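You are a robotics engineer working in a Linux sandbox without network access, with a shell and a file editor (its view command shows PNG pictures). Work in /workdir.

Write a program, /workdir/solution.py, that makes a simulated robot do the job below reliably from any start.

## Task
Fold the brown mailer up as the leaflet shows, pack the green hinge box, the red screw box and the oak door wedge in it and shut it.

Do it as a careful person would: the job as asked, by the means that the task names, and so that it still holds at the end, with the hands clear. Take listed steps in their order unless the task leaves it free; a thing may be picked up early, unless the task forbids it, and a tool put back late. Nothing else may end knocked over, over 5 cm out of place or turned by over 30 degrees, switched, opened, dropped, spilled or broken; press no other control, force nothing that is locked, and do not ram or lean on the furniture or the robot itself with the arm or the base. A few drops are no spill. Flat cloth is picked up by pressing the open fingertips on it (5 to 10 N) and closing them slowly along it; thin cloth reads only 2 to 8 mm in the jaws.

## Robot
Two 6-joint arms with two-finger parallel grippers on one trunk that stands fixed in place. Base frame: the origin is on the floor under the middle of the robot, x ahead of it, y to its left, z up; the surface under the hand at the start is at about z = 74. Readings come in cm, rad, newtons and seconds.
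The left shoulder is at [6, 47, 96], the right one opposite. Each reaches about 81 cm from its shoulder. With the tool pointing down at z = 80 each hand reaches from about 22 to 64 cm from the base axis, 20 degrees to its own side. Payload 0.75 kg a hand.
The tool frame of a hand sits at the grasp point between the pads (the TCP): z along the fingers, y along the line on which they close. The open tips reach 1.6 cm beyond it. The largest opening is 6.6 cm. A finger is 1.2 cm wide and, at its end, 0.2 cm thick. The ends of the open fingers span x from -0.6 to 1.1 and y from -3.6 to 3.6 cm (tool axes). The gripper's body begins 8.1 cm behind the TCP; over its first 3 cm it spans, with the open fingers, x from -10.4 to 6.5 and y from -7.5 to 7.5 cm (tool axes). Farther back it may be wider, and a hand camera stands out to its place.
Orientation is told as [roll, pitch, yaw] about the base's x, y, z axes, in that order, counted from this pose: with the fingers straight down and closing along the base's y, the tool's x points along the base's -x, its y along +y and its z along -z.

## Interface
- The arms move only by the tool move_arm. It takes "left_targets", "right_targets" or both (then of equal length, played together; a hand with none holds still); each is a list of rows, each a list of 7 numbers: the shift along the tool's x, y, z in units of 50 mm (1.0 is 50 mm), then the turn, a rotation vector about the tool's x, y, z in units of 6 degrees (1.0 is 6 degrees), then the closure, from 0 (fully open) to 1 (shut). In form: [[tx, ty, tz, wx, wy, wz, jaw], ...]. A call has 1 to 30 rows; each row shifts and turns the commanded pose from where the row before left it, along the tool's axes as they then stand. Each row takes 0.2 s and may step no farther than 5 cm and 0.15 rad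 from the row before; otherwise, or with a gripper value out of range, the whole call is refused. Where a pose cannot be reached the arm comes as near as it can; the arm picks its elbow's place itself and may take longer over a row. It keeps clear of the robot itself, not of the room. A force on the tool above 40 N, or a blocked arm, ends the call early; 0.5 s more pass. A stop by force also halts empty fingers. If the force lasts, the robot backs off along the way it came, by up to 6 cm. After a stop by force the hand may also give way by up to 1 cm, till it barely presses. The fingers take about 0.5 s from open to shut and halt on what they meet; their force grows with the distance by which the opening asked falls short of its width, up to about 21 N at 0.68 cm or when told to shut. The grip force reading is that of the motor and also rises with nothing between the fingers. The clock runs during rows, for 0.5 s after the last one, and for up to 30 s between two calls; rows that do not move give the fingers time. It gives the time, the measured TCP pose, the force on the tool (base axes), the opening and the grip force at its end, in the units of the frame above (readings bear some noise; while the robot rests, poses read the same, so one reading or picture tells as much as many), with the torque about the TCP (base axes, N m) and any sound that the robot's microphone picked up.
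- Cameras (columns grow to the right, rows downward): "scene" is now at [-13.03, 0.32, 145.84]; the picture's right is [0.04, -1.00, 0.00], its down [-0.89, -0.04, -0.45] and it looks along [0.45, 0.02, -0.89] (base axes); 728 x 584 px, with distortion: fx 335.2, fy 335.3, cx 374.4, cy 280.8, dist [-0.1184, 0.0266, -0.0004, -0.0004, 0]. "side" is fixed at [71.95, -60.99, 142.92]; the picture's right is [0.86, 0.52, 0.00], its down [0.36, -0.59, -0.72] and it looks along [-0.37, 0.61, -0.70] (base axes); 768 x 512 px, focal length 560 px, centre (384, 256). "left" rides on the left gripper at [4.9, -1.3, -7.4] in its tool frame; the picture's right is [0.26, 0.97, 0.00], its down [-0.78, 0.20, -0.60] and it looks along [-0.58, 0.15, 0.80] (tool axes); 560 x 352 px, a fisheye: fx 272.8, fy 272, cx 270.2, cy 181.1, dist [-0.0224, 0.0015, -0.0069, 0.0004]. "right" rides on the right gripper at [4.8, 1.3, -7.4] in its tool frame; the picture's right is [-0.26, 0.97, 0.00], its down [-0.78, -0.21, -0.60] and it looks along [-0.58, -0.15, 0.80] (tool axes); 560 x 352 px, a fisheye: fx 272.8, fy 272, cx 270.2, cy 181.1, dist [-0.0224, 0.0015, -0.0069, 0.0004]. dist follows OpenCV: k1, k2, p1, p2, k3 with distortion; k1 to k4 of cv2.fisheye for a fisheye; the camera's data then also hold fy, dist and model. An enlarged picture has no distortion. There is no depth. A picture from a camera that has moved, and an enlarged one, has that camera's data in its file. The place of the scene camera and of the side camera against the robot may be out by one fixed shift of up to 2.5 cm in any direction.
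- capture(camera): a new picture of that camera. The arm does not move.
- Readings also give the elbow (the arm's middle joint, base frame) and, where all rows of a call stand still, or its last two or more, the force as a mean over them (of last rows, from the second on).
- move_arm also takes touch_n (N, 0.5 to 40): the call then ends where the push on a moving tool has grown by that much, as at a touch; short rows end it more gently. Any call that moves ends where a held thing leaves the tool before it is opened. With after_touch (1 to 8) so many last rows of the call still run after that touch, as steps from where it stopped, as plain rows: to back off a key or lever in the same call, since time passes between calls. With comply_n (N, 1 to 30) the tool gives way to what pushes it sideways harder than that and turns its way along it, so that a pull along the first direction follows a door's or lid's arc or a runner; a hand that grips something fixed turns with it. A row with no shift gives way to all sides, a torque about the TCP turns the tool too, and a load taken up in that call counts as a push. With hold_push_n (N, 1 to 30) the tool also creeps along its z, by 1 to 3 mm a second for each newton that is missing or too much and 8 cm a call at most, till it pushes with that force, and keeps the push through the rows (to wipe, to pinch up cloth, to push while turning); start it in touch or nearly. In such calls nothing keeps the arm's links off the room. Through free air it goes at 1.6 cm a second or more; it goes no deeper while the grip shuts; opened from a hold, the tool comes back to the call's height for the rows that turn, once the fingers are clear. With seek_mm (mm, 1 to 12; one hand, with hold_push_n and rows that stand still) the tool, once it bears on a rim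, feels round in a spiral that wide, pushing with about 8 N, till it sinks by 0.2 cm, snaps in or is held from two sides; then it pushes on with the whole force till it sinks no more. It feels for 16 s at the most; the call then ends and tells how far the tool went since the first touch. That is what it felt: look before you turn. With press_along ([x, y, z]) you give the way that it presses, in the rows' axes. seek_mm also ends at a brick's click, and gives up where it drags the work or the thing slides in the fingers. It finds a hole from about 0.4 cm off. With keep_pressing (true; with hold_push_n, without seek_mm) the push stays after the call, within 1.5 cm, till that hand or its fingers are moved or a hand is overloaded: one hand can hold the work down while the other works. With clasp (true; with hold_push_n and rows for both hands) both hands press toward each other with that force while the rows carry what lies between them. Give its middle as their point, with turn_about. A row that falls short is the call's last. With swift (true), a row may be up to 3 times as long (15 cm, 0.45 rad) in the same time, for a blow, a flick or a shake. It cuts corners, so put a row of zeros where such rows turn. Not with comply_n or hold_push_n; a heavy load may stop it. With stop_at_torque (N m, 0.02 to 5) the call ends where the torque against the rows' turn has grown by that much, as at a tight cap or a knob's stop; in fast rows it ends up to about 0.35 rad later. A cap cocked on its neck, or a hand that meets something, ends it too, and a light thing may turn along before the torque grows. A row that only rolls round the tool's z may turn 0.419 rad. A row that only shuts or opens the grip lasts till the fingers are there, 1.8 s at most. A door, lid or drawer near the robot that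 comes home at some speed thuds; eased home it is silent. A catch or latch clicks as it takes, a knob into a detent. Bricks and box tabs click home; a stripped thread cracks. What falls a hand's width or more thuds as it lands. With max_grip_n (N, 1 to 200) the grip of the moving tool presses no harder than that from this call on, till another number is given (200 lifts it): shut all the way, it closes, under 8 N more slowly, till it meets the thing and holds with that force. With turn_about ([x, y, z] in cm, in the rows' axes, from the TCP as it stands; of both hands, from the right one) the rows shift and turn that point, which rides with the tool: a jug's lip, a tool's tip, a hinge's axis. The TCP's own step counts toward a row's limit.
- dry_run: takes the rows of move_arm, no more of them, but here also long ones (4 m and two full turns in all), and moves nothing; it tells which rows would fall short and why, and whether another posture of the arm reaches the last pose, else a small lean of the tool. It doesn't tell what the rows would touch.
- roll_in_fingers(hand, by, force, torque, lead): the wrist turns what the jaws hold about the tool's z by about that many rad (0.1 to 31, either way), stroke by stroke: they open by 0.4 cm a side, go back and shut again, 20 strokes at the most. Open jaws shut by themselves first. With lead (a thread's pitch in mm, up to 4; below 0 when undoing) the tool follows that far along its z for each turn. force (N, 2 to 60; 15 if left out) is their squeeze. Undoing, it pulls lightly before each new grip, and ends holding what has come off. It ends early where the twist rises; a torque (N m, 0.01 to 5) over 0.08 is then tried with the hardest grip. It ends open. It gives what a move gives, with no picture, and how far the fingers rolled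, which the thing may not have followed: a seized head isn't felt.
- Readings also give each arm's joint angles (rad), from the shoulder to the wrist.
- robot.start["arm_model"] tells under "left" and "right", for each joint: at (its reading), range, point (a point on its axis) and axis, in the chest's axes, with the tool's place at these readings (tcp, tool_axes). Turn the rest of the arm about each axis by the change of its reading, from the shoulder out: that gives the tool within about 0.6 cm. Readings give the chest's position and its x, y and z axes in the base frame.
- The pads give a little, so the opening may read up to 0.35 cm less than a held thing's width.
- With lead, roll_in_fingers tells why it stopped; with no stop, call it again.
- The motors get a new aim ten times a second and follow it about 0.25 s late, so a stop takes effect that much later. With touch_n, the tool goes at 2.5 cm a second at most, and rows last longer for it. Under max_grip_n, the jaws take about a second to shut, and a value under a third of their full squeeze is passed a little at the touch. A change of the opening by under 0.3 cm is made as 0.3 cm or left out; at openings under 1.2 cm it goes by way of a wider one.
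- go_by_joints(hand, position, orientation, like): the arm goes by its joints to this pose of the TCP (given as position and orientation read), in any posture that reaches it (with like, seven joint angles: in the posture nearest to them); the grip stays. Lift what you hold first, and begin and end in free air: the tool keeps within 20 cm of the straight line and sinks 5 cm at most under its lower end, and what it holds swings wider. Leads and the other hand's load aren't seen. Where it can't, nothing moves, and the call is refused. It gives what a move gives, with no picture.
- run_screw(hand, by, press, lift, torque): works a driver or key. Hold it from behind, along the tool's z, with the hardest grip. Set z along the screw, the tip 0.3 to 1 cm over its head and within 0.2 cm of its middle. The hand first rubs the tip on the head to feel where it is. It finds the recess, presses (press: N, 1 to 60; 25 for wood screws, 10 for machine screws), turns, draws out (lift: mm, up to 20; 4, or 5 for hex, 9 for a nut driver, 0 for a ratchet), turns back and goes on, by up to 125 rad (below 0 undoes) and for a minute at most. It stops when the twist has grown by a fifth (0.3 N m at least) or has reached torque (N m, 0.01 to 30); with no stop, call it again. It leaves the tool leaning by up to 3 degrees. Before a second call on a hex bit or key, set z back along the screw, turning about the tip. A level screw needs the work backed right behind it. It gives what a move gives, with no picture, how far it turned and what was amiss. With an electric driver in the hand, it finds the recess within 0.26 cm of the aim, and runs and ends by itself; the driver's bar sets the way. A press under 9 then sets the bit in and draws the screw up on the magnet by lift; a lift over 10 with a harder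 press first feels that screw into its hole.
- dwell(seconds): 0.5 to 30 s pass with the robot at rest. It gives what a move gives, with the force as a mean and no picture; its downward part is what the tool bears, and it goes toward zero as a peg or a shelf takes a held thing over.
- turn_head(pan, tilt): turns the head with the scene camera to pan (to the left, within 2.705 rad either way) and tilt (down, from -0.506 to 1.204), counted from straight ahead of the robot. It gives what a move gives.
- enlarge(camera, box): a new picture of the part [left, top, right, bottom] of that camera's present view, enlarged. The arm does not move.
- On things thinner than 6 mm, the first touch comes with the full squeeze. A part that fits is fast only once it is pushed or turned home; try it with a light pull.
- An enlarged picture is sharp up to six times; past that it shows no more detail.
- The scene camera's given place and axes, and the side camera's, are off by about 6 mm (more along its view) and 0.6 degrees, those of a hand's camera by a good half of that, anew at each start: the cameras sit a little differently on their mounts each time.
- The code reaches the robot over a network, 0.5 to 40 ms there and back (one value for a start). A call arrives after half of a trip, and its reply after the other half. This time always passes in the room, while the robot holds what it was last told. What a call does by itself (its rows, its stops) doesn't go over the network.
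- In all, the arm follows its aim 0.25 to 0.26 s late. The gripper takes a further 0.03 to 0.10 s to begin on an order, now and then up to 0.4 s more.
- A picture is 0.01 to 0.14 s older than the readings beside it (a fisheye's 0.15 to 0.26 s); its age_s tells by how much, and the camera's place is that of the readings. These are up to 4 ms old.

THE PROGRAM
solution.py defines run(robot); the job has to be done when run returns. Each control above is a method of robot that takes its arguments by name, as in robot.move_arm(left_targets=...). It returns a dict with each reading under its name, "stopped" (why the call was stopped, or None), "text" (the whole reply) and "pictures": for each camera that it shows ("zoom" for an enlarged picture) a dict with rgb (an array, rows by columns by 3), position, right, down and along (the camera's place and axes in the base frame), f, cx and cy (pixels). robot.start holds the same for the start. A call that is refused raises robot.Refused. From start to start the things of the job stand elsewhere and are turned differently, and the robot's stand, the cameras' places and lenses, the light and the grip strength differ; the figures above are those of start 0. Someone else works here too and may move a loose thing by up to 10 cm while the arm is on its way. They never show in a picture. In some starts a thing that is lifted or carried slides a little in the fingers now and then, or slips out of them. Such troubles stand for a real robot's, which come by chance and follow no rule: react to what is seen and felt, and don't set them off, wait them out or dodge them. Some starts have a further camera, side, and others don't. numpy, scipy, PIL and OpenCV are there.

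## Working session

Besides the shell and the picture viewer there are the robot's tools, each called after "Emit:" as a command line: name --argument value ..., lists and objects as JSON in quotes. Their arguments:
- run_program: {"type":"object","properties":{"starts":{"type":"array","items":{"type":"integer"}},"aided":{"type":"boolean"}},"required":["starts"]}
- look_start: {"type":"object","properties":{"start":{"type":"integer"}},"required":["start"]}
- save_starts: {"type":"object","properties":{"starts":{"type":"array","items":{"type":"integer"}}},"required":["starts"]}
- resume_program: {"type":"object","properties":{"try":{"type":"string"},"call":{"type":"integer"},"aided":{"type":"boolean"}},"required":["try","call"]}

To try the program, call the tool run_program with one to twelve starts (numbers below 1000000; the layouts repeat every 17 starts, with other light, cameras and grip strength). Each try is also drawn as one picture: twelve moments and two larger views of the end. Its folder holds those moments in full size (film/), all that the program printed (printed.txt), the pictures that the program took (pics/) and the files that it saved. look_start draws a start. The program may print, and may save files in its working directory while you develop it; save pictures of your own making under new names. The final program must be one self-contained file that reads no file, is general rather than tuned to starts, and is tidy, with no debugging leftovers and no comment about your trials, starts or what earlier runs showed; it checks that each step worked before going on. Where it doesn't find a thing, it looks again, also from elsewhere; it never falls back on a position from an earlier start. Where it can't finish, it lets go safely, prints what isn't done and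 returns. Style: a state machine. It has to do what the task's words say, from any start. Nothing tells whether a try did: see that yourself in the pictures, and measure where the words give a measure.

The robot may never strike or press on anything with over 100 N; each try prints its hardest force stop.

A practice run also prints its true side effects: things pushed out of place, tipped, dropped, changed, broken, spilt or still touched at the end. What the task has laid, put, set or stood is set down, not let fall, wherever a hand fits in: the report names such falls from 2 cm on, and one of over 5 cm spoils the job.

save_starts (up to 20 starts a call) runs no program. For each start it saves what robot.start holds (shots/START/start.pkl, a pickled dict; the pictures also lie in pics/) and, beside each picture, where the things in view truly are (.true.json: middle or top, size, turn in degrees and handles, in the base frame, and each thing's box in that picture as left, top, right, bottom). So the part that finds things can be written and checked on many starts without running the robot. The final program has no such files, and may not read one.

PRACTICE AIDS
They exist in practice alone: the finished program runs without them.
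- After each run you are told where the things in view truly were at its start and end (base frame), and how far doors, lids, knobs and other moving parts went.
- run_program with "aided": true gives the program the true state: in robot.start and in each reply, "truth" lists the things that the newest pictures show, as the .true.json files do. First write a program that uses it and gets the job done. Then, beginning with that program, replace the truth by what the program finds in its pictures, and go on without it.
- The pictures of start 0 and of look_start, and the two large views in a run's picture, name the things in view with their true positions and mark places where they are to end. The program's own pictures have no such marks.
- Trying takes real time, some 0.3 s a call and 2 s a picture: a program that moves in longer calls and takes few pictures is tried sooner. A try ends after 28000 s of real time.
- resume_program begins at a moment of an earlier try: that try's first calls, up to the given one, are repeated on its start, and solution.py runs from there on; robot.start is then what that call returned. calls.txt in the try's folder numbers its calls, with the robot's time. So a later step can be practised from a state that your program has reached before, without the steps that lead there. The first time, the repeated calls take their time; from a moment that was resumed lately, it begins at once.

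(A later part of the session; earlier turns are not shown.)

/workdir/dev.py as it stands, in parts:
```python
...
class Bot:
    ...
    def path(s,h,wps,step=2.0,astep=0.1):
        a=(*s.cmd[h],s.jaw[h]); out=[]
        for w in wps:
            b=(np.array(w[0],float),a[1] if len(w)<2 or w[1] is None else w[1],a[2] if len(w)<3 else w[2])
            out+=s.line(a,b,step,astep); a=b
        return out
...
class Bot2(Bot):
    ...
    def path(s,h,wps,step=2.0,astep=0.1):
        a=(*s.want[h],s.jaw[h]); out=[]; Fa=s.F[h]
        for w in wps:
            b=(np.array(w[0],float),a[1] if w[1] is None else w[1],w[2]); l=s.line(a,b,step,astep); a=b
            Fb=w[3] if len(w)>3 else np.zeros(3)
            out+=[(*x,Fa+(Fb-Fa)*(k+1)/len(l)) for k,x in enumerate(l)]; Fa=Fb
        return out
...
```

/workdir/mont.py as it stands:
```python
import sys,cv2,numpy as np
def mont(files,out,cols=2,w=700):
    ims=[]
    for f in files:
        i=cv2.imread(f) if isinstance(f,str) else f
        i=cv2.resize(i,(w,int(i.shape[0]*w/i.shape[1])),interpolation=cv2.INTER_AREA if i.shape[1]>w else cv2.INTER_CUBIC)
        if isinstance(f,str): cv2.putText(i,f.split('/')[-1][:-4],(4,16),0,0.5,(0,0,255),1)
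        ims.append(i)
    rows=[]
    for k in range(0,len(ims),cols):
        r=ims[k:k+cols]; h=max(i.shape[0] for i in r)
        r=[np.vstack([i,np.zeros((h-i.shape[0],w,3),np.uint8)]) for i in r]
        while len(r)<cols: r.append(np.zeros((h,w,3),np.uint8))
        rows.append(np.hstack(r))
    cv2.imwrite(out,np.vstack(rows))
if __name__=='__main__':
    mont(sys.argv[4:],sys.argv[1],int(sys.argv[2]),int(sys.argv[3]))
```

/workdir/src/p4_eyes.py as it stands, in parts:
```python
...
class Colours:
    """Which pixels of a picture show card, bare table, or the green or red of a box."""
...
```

```bash
cd /workdir && cat > fin.py <<'E'
import sys,glob,re,os
from mont import mont
tag=sys.argv[1]
last=[];packed=[]
for d in sorted(glob.glob(f'runs/{tag}_start*')):
    fs=sorted(glob.glob(d+'/pics/*.png'),key=lambda f:int(os.path.basename(f).split('_')[0]))
    z=[f for f in fs if f.endswith('zoom.png')]
    last.append(z[-1])
    k=max(i for i,f in enumerate(fs) if f.endswith('scene.png'))
    packed.append([f for f in fs[k:] if f.endswith('zoom.png')][0])
    print(d,os.path.basename(packed[-1]),os.path.basename(last[-1]))
mont(last,'v/fin_last.png',4,400); mont(packed,'v/fin_packed.png',4,400)
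E
python3 fin.py 086
```

```text
runs/086_start36 552_zoom.png 614_zoom.png
runs/086_start37 600_zoom.png 662_zoom.png
runs/086_start38 599_zoom.png 661_zoom.png
runs/086_start41 588_zoom.png 650_zoom.png
runs/086_start42 592_zoom.png 654_zoom.png
runs/086_start43 574_zoom.png 636_zoom.png
runs/086_start45 585_zoom.png 647_zoom.png
runs/086_start50 752_zoom.png 813_zoom.png
runs/086_start64 665_zoom.png 727_zoom.png
runs/086_start66 629_zoom.png 691_zoom.png
```

View /workdir/v/fin_packed.png

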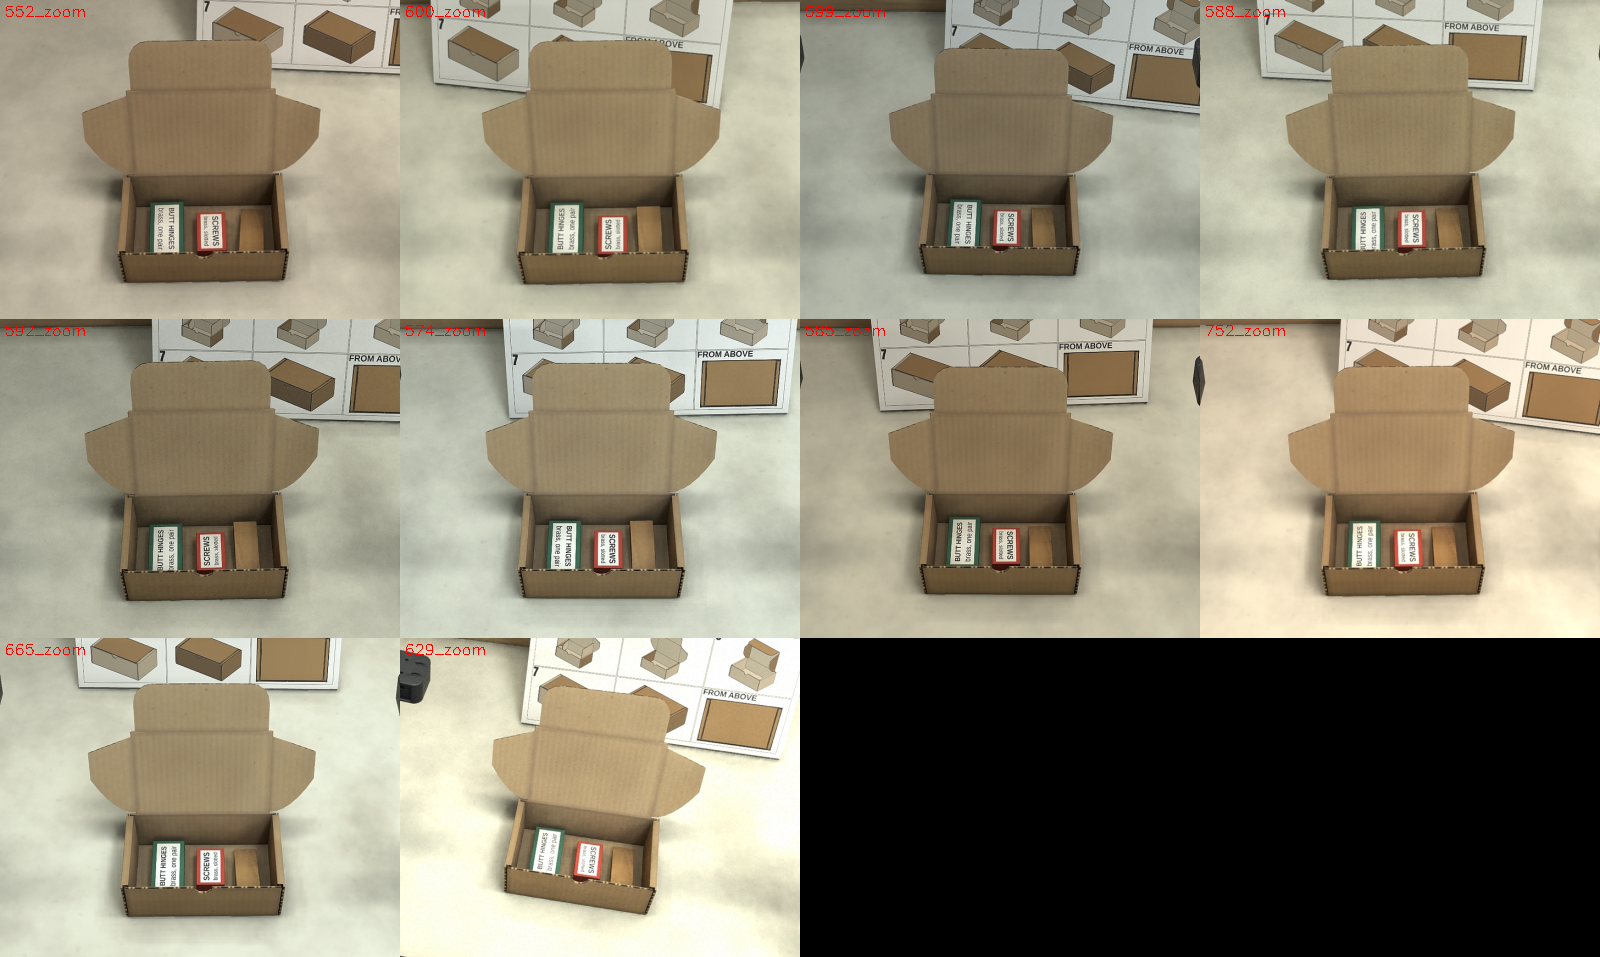

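View /workdir/v/fin_last.png

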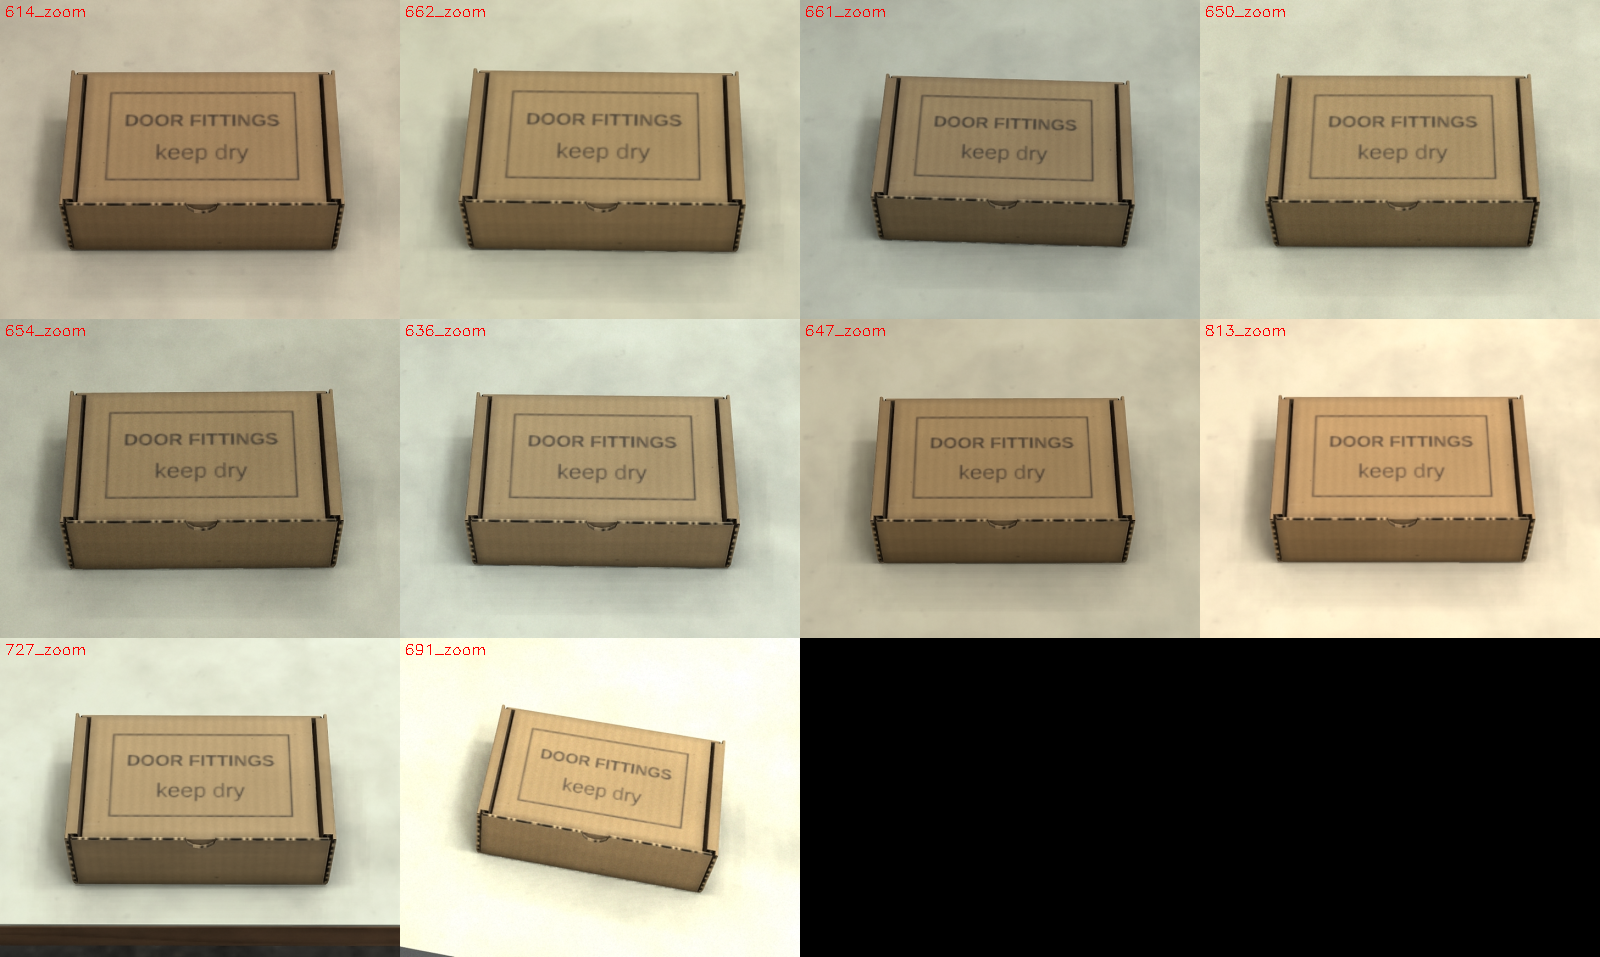

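```bash
cd /workdir
cat src/p7_sight.py; cat t41.py; cat t38.py | head -30
```

```text
def black_out_deck(camera):
    """Paint over the robot's own deck, which may look as pale as the table."""
    edge = camera.project([(DECK_X - 1, y, DECK_Z) for y in range(-70, 71, 10)])
    outline = np.vstack([edge, edge[::-1] + (0, 3000)]).astype(np.int32)
    camera.picture = camera.picture | {"rgb": cv2.fillPoly(camera.picture["rgb"].copy(), [outline], (0, 0, 0))}
    return camera


class Sight:
    """The calibrated cameras and what they find."""

    def __init__(self, body):
        self.body = body
        self.head_error = np.zeros(6)
        self.arm_errors = None
        self.whole = None

    def scene(self, mailer=None):
        """The head camera with a new picture: of the whole table, or enlarged round the mailer."""
        if mailer is None:
            self.whole = black_out_deck(Camera(self.body.picture("scene")).moved(self.head_error))
            return self.whole
        pixels = self.whole.project(np.vstack(list(mailer.outlines().values())))
        box = np.clip([pixels.min(0) - 22, pixels.max(0) + 22], 0, self.whole.picture["rgb"].shape[1::-1])
        return black_out_deck(Camera(self.body.picture("scene", box.ravel())).moved(self.head_error))

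    def shot(self, hand):
        picture, arm = self.body.picture(hand), self.body.arms[hand]
        return Shot(arm, arm.q_read, arm.pose_read, picture)

    def hand(self, hand):
        return hand_camera(self.shot(hand), self.arm_errors[hand])

    def search(self, mailer):
        """Look all over the table for the mailer, folded as it is thought to be."""
        camera = self.scene()
        match = Match(camera.picture, shrink=2)

        def overlap(x):
            return match.overlap(camera, mailer.moved_to(Place(*x)))

        grid = sorted(itertools.product(range(22, 60, 5), range(-30, 31, 5), range(-180, 180, 20)), key=overlap)
        x = max((climb(overlap, vec(*x), (2.5, 2.5, 10), 3) for x in grid[-6:]), key=overlap)
        found = mailer.moved_to(Place(*x))
        if overlap(x) < 0.5 * silhouette(camera, found, match.evidence.shape, match.shrink).sum():
            raise Trouble("the mailer is not to be seen")
        return self.track(found)

    def track(self, mailer):
        """The mailer's place as the head camera sees it."""
        return fit_place(View(self.scene(mailer), mailer), mailer)

    def inspect(self, mailer, fixed):
        """Its place and its folds as all three cameras see them."""
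        views = [View(camera, mailer) for camera in (self.hand(LEFT), self.hand(RIGHT), self.scene(mailer))]
        seen = fit_mailer(views, mailer, fixed)
        hits, wrong = np.sum([view.agreement(view.camera, seen) for view in views], 0)
        if hits < 100 or wrong > 0.5 * hits:
            raise Trouble("the mailer does not look as it should")
        return seen

    def calibrate(self, shots, blank):
        """Learn the errors of arms and cameras from pictures of the blank; gives its true place."""
        self.arm_errors, blank = fit_arms(shots, blank)
        for hand, arm in self.body.arms.items():
            arm.recalibrate(np.radians(self.arm_errors[hand][:6]), self.arm_errors[hand][12:])
        camera = self.scene(blank)
        _, self.head_error, _ = place_camera(Match(camera.picture), camera, blank, [0], np.repeat([1.5, 0.6], 3),
                                             (16, 10, 6, 4, 3))
        self.scene()
        return blank
from t38 import *
import glob,time
for r in sorted(glob.glob('runs/08[134]_start*')):
  for f in sorted(glob.glob(r+'/pics/00[1-9]_scene.png'))+sorted(glob.glob(r+'/pics/01[0-9]_scene.png')):
    camera=Camera(pic(f[:-4])); mailer=Mailer(0,0,0); match=Match(camera.picture,shrink=2)
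    def overlap(x): return match.overlap(camera, mailer.moved_to(Place(*x)))
    grid = sorted(itertools.product(range(22, 60, 5), range(-30, 31, 5), range(-180, 180, 20)), key=overlap)
    xs=[climb(overlap, vec(*x), (2.5, 2.5, 10), 3) for x in grid[-6:]]; x=max(xs,key=overlap)
    sil=silhouette(camera, mailer.moved_to(Place(*x)), match.evidence.shape, match.shrink)
    blank=mailer.moved_to(Place(*x)); v=TopView(camera,blank)
    dr=[b for b in v.blobs(v.masks['card']&(v.x>52)&(abs(v.y)<40)) if b.sum()>48*25]
    foot=v.leaflet_foot(); dr=[b for b in dr if v.x[b].min()<foot+8]
    print(f[5:22],x,'ratio %.2f'%(overlap(x)/sil.sum()),'of seen %.2f'%(overlap(x)/(np.abs(match.evidence)*sil).sum()),'foot %.1f'%foot,[(round(v.y[b].min()),round(v.y[b].max())) for b in dr],flush=True)
from harness import *
import json,cv2
def pic(path):
    d=json.load(open(path+'.json')); d['rgb']=cv2.imread(path+'.png')[...,::-1].copy(); return d
if __name__=='__main__':
    d=pickle.load(open('runs/083_start25/ck_25.pkl','rb')); job=d['job']
    for n in (524,538,552):
        p=pic(f'runs/083_start25/pics/{n}_scene'); 
        if n==524: print({k:v for k,v in p.items() if k!='rgb'})
        cam=Camera(p).moved(job.sight.head_error)
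        print(n,{i.name:vec(pl.x,pl.y,pl.yaw) for i,pl in job.on_table(cam).items()})
        v=TopView(cam,job.mailer)
        img=np.zeros(v.x.shape+(3,),np.uint8); img[v.table]=90; img[v.masks['card']]=(0,160,255); img[v.masks['red']]=(0,0,255); img[v.masks['green']]=(0,255,0)
        cv2.imwrite(f'v/_t{n}.png',img[::-1,::-1])
```

```bash
cd /workdir && ls runs/086_start66/pics | grep png | head -12 | tr '\n' ' '; echo; ls runs/086_start50/pics | grep png | head -150 | tr '\n' ' '; cat runs/086_start50/printed.txt; head -5 runs/086_start50/calls.txt | cut -c1-200
```

```text
000_left.png 000_right.png 000_scene.png 000_side.png 003_scene.png 011_scene.png 012_zoom.png 016_left.png 019_left.png 023_left.png 027_left.png 031_left.png 
000_left.png 000_right.png 000_scene.png 000_side.png 003_scene.png 004_zoom.png 008_left.png 011_left.png 015_left.png 019_left.png 023_left.png 026_left.png 030_left.png 034_left.png 038_left.png 041_left.png 045_left.png 049_left.png 054_right.png 057_right.png 061_right.png 065_right.png 069_right.png 072_right.png 076_right.png 080_right.png 084_right.png 087_right.png 091_right.png 094_right.png 097_scene.png 098_zoom.png 107_left.png 110_left.png 114_left.png 117_left.png 121_left.png 124_left.png 127_left.png 131_left.png 134_left.png 137_left.png 141_left.png 144_left.png 149_right.png 152_right.png 155_right.png 159_right.png 162_right.png 165_right.png 169_right.png 172_right.png 175_right.png 179_right.png 182_right.png 185_right.png 188_scene.png 189_zoom.png 190_zoom.png 191_scene.png 193_scene.png 196_left.png 197_right.png 198_zoom.png 200_scene.png 203_left.png 217_scene.png 220_left.png 221_right.png 222_zoom.png 224_scene.png 227_right.png 238_left.png 239_right.png 240_zoom.png 242_scene.png 245_right.png 259_scene.png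 262_left.png 263_right.png 264_zoom.png 267_zoom.png 277_left.png 278_right.png 279_zoom.png 281_zoom.png 285_zoom.png 294_left.png 295_right.png 296_zoom.png 298_zoom.png 303_zoom.png 312_left.png 313_right.png 314_zoom.png 318_zoom.png 322_zoom.png 336_left.png 337_right.png 338_zoom.png 340_zoom.png 350_left.png 351_right.png 352_zoom.png 354_zoom.png 358_zoom.png 369_left.png 370_right.png 371_zoom.png 374_zoom.png 379_zoom.png 387_left.png 388_right.png 389_zoom.png 391_zoom.png 396_zoom.png 404_left.png 405_right.png 406_zoom.png 409_zoom.png 417_left.png 418_right.png 419_zoom.png 421_zoom.png 426_zoom.png 435_left.png 436_right.png 437_zoom.png 439_zoom.png 444_zoom.png 453_left.png 454_right.png 455_zoom.png 457_zoom.png 461_zoom.png 470_left.png 471_right.png 472_zoom.png 474_zoom.png 478_zoom.png 486_left.png 487_right.png 488_zoom.png 491_zoom.png 495_zoom.png 503_left.png 504_right.png 505_zoom.png 507_zoom.png 511_zoom.png calibrate: the hands' cameras did not see enough of the blank
set_aside: the jaws missed the oak door wedge
inspect: the mailer does not look as it should
search: the mailer does not look as it should
1 3.8 s move_arm
2 4.9 s turn_head
3 5.0 s capture
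4 5.7 s enlarge
5 11.3 s move_arm
```

```bash
cd /workdir && ls runs/086_start50/pics | grep png | tail -n +150 | tr '\n' ' '; echo; grep -n "capture" runs/086_start50/calls.txt | wc -l; cat src/p5_calibrate.py; sed -n 1,140p src/p4_eyes.py
```

```text
511_zoom.png 524_left.png 525_right.png 526_zoom.png 529_zoom.png 533_zoom.png 541_left.png 542_right.png 543_zoom.png 545_zoom.png 549_zoom.png 558_left.png 559_right.png 560_zoom.png 562_zoom.png 566_zoom.png 575_left.png 576_right.png 577_zoom.png 579_zoom.png 584_zoom.png 592_left.png 593_right.png 594_zoom.png 596_zoom.png 601_zoom.png 610_left.png 611_right.png 612_zoom.png 618_scene.png 619_zoom.png 622_left.png 623_right.png 624_zoom.png 631_left.png 632_right.png 633_zoom.png 635_zoom.png 652_left.png 653_right.png 654_zoom.png 656_zoom.png 662_left.png 663_right.png 664_zoom.png 666_zoom.png 672_left.png 673_right.png 674_zoom.png 676_scene.png 679_left.png 687_zoom.png 695_scene.png 698_left.png 699_right.png 700_zoom.png 702_scene.png 705_right.png 713_zoom.png 721_scene.png 724_left.png 725_right.png 726_zoom.png 728_scene.png 731_right.png 739_zoom.png 747_scene.png 750_left.png 751_right.png 752_zoom.png 754_zoom.png 766_left.png 767_right.png 768_zoom.png 770_zoom.png 772_zoom.png 784_left.png 785_right.png 786_zoom.png 788_zoom.png 790_zoom.png 798_left.png 799_right.png 800_zoom.png 802_zoom.png 804_zoom.png 811_left.png 812_right.png 813_zoom.png 
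143
# --------------------------------------------------------------------------
# Calibration against the flat blank
# --------------------------------------------------------------------------

# Fingertips and aim, much as the hands stand later at their work.
CALIBRATION_VIEWS = [
    ((0, -15, 13.5), (60, 90, -45)), ((9, -4, 6.5), (270, 70, -135)), ((12.5, 2, 6.5), (210, 50, -135)),
    ((14, 8.5, 7.5), (150, 35, 135)), ((24.5, -1.5, 7.5), (240, 35, 90)), ((24, -7, 7.5), (210, 35, 90)),
    ((29, -6, 9), (180, 70, 0)), ((1.5, 2, 6.5), (150, 70, -135)), ((11, -10.5, 16), (120, 35, 135)),
    ((4, 10.5, 7.5), (90, 35, 135)), ((5, 11, 6.5), (90, 50, -135)), ((15.5, 0, 6.5), (30, 50, -135))]
# How far off an arm may be: joints (degrees), camera mount (cm, degrees) and base (cm).
ARM_SPREAD = np.r_[[3] * 6, [0.25] * 3, [0.35] * 3, [0.15] * 3]

Shot = namedtuple("Shot", "arm q pose picture")


def place_camera(match, camera, mailer, turns, spread, reaches):
    """The camera moved so that it sees the mailer where the picture shows it, with the move and its covariance."""
    def model(change):
        return camera.moved(change), mailer

    def overlap(change):
        return match.overlap(*model(change))

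    change = np.zeros(6)
    if len(turns):
        change = max((vec(0, 0, 0, *turn) for turn in itertools.product(turns, repeat=3)), key=overlap)
        change = climb(overlap, change, (0.6, 0.6, 0.6, 1.5, 1.5, 1.5))
    change, covariance = refine({match: model}, change, spread, reaches, np.zeros(6))
    return camera.moved(change), change, covariance


def hand_camera(shot, errors):
    """Where a hand's camera truly is, given the arm's errors."""
    told, (p, R) = Camera(shot.picture), shot.pose
    place, axes = R.T @ (told.place - p), R.T @ told.axes
    p, R = shot.arm.chain(shot.q + np.radians(errors[:6]))[:2]
    return Camera(shot.picture, p + errors[12:] + R @ (place + errors[6:9]), R @ rot(np.radians(errors[9:12])) @ axes)


def fit_arms(shots, blank):
    """Each arm's errors and the blank's true place, from pictures that the hands took of it."""
    def unpack(x):
        return dict(zip(HANDS, x[3:].reshape(2, -1))), Mailer(*(vec(blank.x, blank.y, blank.yaw) + x[:3]))

    spread = np.r_[2, 2, 1.5, ARM_SPREAD, ARM_SPREAD]
    x, matches = np.zeros(len(spread)), [Match(shot.picture, shrink=4) for shot in shots]
    for turns, doubt, reaches in ((range(-12, 13, 4), (4, 8), (16, 10, 6, 4, 3)), ((), (1, 1.5), (8, 5, 3))):
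        (errors, seen), views = unpack(x), []
        for shot, match in zip(shots, matches):
            camera, _, covariance = place_camera(match, hand_camera(shot, errors[shot.arm.name]), seen, turns,
                                                 np.repeat(doubt, 3), reaches)
            hits, wrong = match.agreement(camera, seen)
            if hits > 40 and wrong < 0.3 * hits:
                weight = np.linalg.inv(2 * covariance + np.diag(np.repeat([0.04, 0.12], 3) ** 2))
                views.append((shot, camera, np.linalg.cholesky(weight).T))

        def misses(trial):
            errors, mailer = unpack(trial)
            back, out = seen.axes @ mailer.axes.T, [trial / spread]
            for shot, camera, weight in views:
                model = hand_camera(shot, errors[shot.arm.name])
                out.append(weight @ np.r_[back @ (model.place - mailer.origin) + seen.origin - camera.place,
                                          np.degrees(unrot(back @ model.axes @ camera.axes.T))])
            return np.concatenate(out)

        x = least_squares(misses, x, x_scale=spread, loss="soft_l1", f_scale=2, max_nfev=12).x
    if min(sum(shot.arm.name == hand for shot, *_ in views) for hand in HANDS) < 6:
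        raise Trouble("the hands' cameras did not see enough of the blank")
    return unpack(x)
# --------------------------------------------------------------------------
# Pictures
# --------------------------------------------------------------------------

class Camera:
    """A camera's place, its axes (as columns: right, down, along) and its lens."""

    def __init__(self, picture, place=None, axes=None):
        self.picture = picture
        self.place = np.array(picture["position"], float) if place is None else place
        self.axes = np.array([picture[key] for key in ("right", "down", "along")], float).T if axes is None else axes

    def moved(self, change):
        """The same camera, shifted (cm) and turned (a rotation vector in degrees)."""
        return Camera(self.picture, self.place + change[:3], rot(np.radians(change[3:6])) @ self.axes)

    def project(self, points):
        lens = self.picture
        x, y, z = ((np.reshape(points, (-1, 3)) - self.place) @ self.axes).T
        if lens.get("model") == "fisheye":
            radius = np.hypot(x, y) + 1e-9
            angle = np.minimum(np.arctan2(radius, z), 1.5)
            scale = angle * np.polyval([*lens["dist"][::-1], 1], angle ** 2) / radius
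            x, y = x * scale, y * scale
        else:
            k1, k2, p1, p2, k3 = lens.get("dist", np.zeros(5))
            x, y = x / np.maximum(z, 1), y / np.maximum(z, 1)
            square = np.minimum(x * x + y * y, 4)
            scale = np.polyval([k3, k2, k1, 1], square)
            x, y = (x * scale + 2 * p1 * x * y + p2 * (square + 2 * x * x),
                    y * scale + 2 * p2 * x * y + p1 * (square + 2 * y * y))
        return np.c_[lens["f"] * x + lens["cx"], lens.get("fy", lens["f"]) * y + lens["cy"]]


def sample(image, pixels):
    """Values of a picture at pixels between its own; zero outside it."""
    return map_coordinates(image, [pixels[..., 1], pixels[..., 0]], order=1, output=np.float32)


def touching(mask, seeds):
    """The connected parts of a mask that hold a seed."""
    labels = cv2.connectedComponents(mask.astype(np.uint8))[1]
    return np.isin(labels, labels[mask & seeds])


class Colours:
    """Which pixels of a picture show card, bare table, or the green or red of a box."""

    def __init__(self, rgb):
        smooth = cv2.GaussianBlur(rgb.astype(np.float32), (0, 0), 0.8)
        logs = np.log(smooth + 6)
        light, warmth, redness = logs.mean(2), logs[..., 0] - logs[..., 2], logs[..., 0] - logs[..., 1]
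        top = np.percentile(light, 95)
        plain = (light > top - 0.3) & (warmth < np.median(warmth[light >= top]) + 0.15)
        light, warmth, redness = light - top, warmth - np.median(warmth[plain]), redness - np.median(redness[plain])
        self.light, self.warmth, self.blue = light, warmth, smooth[..., 2]
        self.red = touching((redness > 0.12) & (redness > 0.72 * warmth) & (light > -2.2), redness > 0.42)
        greenish = (redness < -0.06) & (light > np.interp(redness, [-0.3, -0.06], [-2.2, -0.9]))
        self.green = touching(greenish, redness < -0.22)
        self.card = (warmth > 0.19) & (redness > 0.03) & (light > -2.2) & ~self.red
        pale = (warmth < 0.19) & (warmth > np.minimum(-0.25 - 0.25 * light, -0.05))
        self.table = pale & (np.abs(redness) < 0.12) & (light > -0.85)


# --------------------------------------------------------------------------
# Matching the mailer's model to a picture
# --------------------------------------------------------------------------

def rim(outline, step, corners):
    """Points round an outline and its direction at each."""
    points, directions = [], []
    for a, b in zip(outline, np.roll(outline, -1, 0)):
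        length = np.linalg.norm(b - a)
        count = int(length / step) + corners
        parts = (np.arange(count) + (0 if corners else 0.5)) / max(count, 1)
        points += [a + (b - a) * part for part in parts]
        directions += [(b - a) / length] * count
    return np.array(points), np.array(directions)


class Marks:
    """Points fixed to the panels of the blank."""

    def __init__(self, points, panels):
        self.points, self.panels = points, panels

    def placed(self, mailer):
        turns, shifts = mailer.placing
        return np.einsum("nij,nj->ni", turns[self.panels], self.points) + shifts[self.panels]


def rim_marks(step, corners):
    rims = [rim(panel.outline, step, corners) for panel in PANELS.values()]
    panels = np.concatenate([np.full(len(points), k) for k, (points, _) in enumerate(rims)])
    return Marks(np.vstack([points for points, _ in rims]), panels), np.vstack([way for _, way in rims])


CORNERS, _ = rim_marks(3.0, True)
EDGE_POINTS, EDGE_WAYS = rim_marks(0.45, False)
FACES = vec(0, 0, -CARD / 2), vec(0, 0, CARD / 2)


def silhouette(camera, mailer, shape, shrink=1, layers=(0,)):
    """The pixels that the mailer covers in a picture shrunk by a factor."""
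    mask = np.zeros(shape, np.uint8)
    ends = np.flatnonzero(np.diff(CORNERS.panels)) + 1
    for layer in layers:
        pixels = camera.project(Marks(CORNERS.points + layer, CORNERS.panels).placed(mailer))
        for polygon in np.split(np.round(((pixels + 0.5) / shrink - 0.5) * 16).astype(np.int32), ends):
            cv2.fillPoly(mask, [polygon], 1, shift=4)
    return mask


def climb(score, x, steps, halvings=2):
    """Improve x by ever finer steps: one for each of its values, or rows of them."""
    best, steps = score(x), np.array(np.diag(steps) if np.ndim(steps) == 1 else steps, float)
    for _ in range(halvings + 1):
        for _ in range(12):
            before = best
            for step in (*steps, *-steps):
                tried = score(x + step)
                if tried > best:
                    best, x = tried, x + step
            if best == before:
                break
        steps /= 2
    return x


class Match:
    """Fits a model to the card in one picture.

    A model is a function from a vector of unknowns to a camera and a mailer.
    """

    def __init__(self, picture, shrink=3):
        colours = Colours(picture["rgb"])
        self.card, self.table = colours.card.astype(np.float32), colours.table.astype(np.float32)
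        self.blue, self.light = colours.blue, colours.light
        self.shrink = shrink
```

```bash
cd /workdir && P=runs/086_start50/pics; python3 mont.py v/a.png 6 300 $(ls $P/*.png | grep -E '/0[0-9][0-9]_(left|right)' | grep -v '/000_') && python3 mont.py v/b.png 2 728 runs/086_start66/pics/003_scene.png runs/086_start66/pics/011_scene.png
```

```text
(no output)
```

View /workdir/v/a.png

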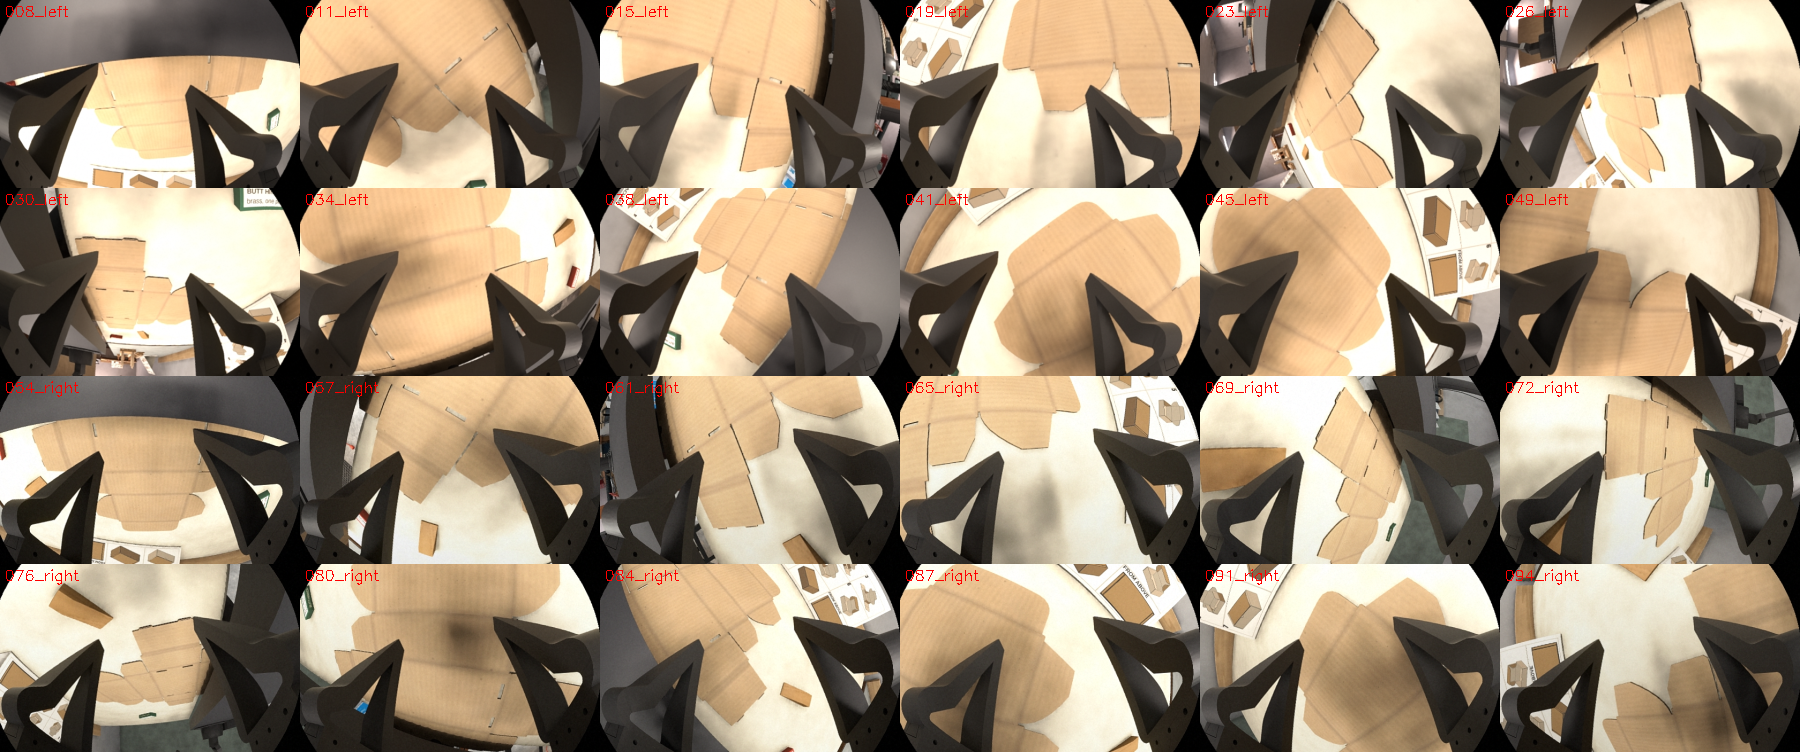

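View /workdir/v/b.png

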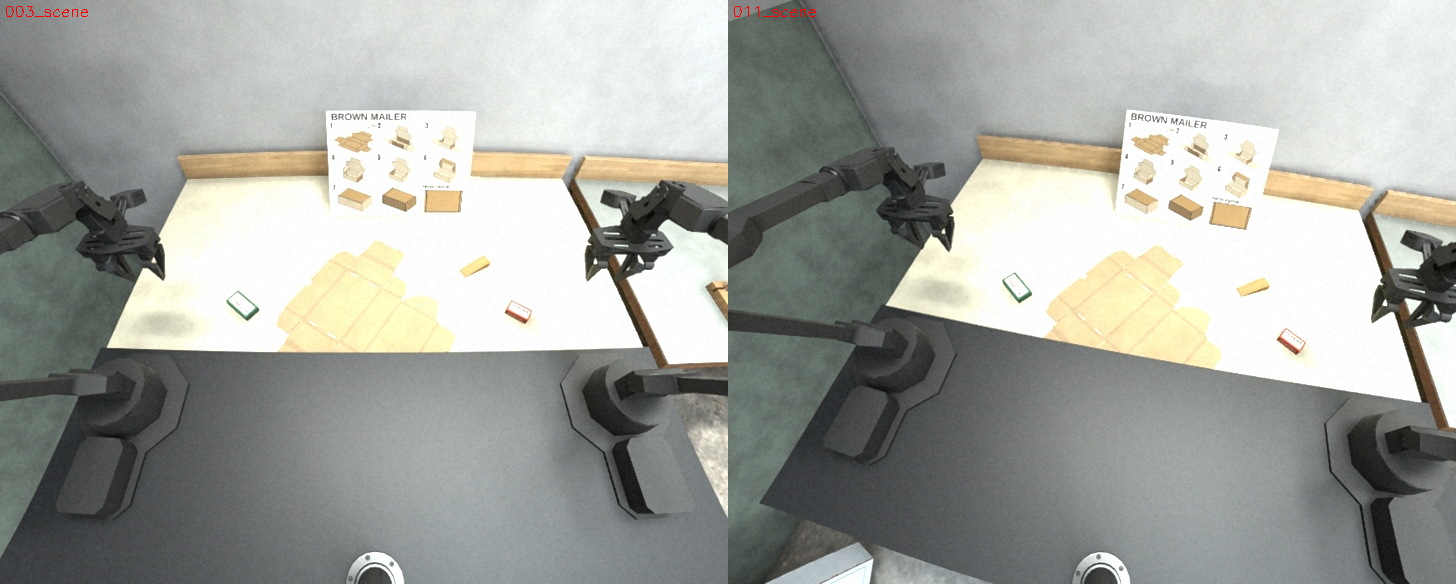

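```bash
cd /workdir && cat > t45.py <<'E'
from t38 import *
from mont import mont
import sys
def show(f):
    rgb=cv2.imread(f)[...,::-1].copy(); c=Colours(rgb)
    img=np.zeros_like(rgb); img[c.table]=150; img[c.card]=(0,140,255); img[c.red]=(0,0,255); img[c.green]=(0,255,0)
    cv2.putText(img,f.split('_start')[-1][:2]+' '+f.split('/')[-1][:-4],(4,24),0,0.8,(255,255,0),2)
    return img
if __name__=='__main__':
    mont([show(f) for f in sys.argv[4:]],sys.argv[1],int(sys.argv[2]),int(sys.argv[3]))
E
P=runs/086_start50/pics; python3 t45.py v/a.png 6 300 $(ls $P/*.png | grep -E '/0[0-9][0-9]_(left)' | grep -v '/000_') runs/086_start66/pics/003_scene.png runs/086_start66/pics/011_scene.png $P/610_left.png $P/611_right.png $P/612_zoom.png $P/622_left.png; python3 mont.py v/b.png 4 420 $P/610_left.png $P/611_right.png $P/612_zoom.png $P/618_scene.png $P/619_zoom.png $P/622_left.png $P/623_right.png $P/624_zoom.png $P/631_left.png $P/632_right.png $P/633_zoom.png $P/592_left.png; sed -n 140,260p src/p4_eyes.py
```

```text
        self.shrink = shrink
        self.evidence = cv2.resize(self.card - self.table, None, fx=1 / shrink, fy=1 / shrink,
                                   interpolation=cv2.INTER_AREA)

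    def overlap(self, camera, mailer):
        """Pixels of card less pixels of table where the mailer should be."""
        return float((self.evidence * silhouette(camera, mailer, self.evidence.shape, self.shrink)).sum())

    def contour(self, camera, mailer):
        """Marks on the border of the mailer's silhouette, their pixels and the outward direction there."""
        mask = silhouette(camera, mailer, self.card.shape, layers=(0, *FACES))
        mask = cv2.morphologyEx(mask, cv2.MORPH_CLOSE, np.ones((5, 5), np.uint8))
        points, panels = EDGE_POINTS.points, EDGE_POINTS.panels
        low, high, ahead = (camera.project(Marks(points + shift, panels).placed(mailer))
                            for shift in (*FACES, FACES[0] + 0.1 * EDGE_WAYS))
        normal = (ahead - low) @ [[0, 1], [-1, 0]]
        normal /= np.linalg.norm(normal, axis=1, keepdims=True) + 1e-9
        normal = np.vstack([normal, -normal])
        low, high, points, panels = (np.concatenate([part, part]) for part in (low, high, points, panels))
        upper = (((high - low) * normal).sum(1) > 0)[:, None]
        pixels = np.where(upper, high, low)
        inside, near, far = (sample(mask, pixels + reach * normal) for reach in (-2, 2.5, 6))
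        keep = (inside > 0.5) & (near < 0.5) & (far < 0.5)
        return Marks((points + np.where(upper, FACES[1], FACES[0]))[keep], panels[keep]), pixels[keep], normal[keep]

    def edges(self, pixels, normal, reach):
        """How far along each normal card gives way to table, and whether it does."""
        offsets = np.arange(-reach - 5, reach + 6)
        lines = pixels[:, None] + normal[:, None] * offsets[:, None]
        card, table, blue = (sample(image, lines) for image in (self.card, self.table, self.blue))
        count = 2 * reach + 1
        sides = sum(card[:, k:k + count] for k in range(4)) * sum(table[:, k:k + count] for k in range(7, 11)) / 16
        rise = blue[:, 2:] - blue[:, :-2]
        score = (sides > 0.45) * rise[:, 4:4 + count] / (1 + (offsets[5:-5] / reach) ** 2)
        rows, best = np.arange(len(score)), score.argmax(1)
        before, peak, after = (rise[rows, best + k] for k in (3, 4, 5))
        fraction = np.clip(0.5 * (before - after) / np.minimum(before - 2 * peak + after, -1e-6), -1, 1)
        return best - reach + fraction, score[rows, best] > 5

    def misses(self, model, x, reach):
        """A function of the unknowns: by how many pixels the contour misses the edges that lie near it at x."""
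        marks, pixels, normal = self.contour(*model(x))
        distance, found = self.edges(pixels, normal, reach)
        marks, normal = Marks(marks.points[found], marks.panels[found]), normal[found]
        edge = pixels[found] + normal * distance[found, None]

        def at(trial):
            camera, mailer = model(trial)
            miss = ((camera.project(marks.placed(mailer)) - edge) * normal).sum(1)
            return miss / np.sqrt(1 + np.abs(miss) * 4 / reach)

        return at

    def agreement(self, camera, mailer):
        """How many marks of the contour lie on an edge, and how many lie in plain card or table."""
        _, pixels, normal = self.contour(camera, mailer)
        distance, found = self.edges(pixels, normal, 3)
        hit = found & (np.abs(distance) < 2.5)
        wrong = (sample(self.card, pixels + 4 * normal) > 0.5) | (sample(self.table, pixels - 4 * normal) > 0.5)
        return int(hit.sum()), int((wrong & ~hit).sum())


def refine(models, x, spread, reaches, guess=None):
    """Bring contours onto edges, for a model to each match; gives the unknowns and their covariance.

    They are taken to lie within about spread of the guess, or of where they start.
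    """
    guess = x if guess is None else guess
    for reach in reaches:
        misses = [match.misses(model, x, reach) for match, model in models.items()]
        result = least_squares(lambda trial: np.concatenate([(trial - guess) / spread, *(at(trial) for at in misses)]),
                               x, x_scale=spread, max_nfev=6)
        x = result.x
    return x, np.linalg.inv(result.jac.T @ result.jac)
```

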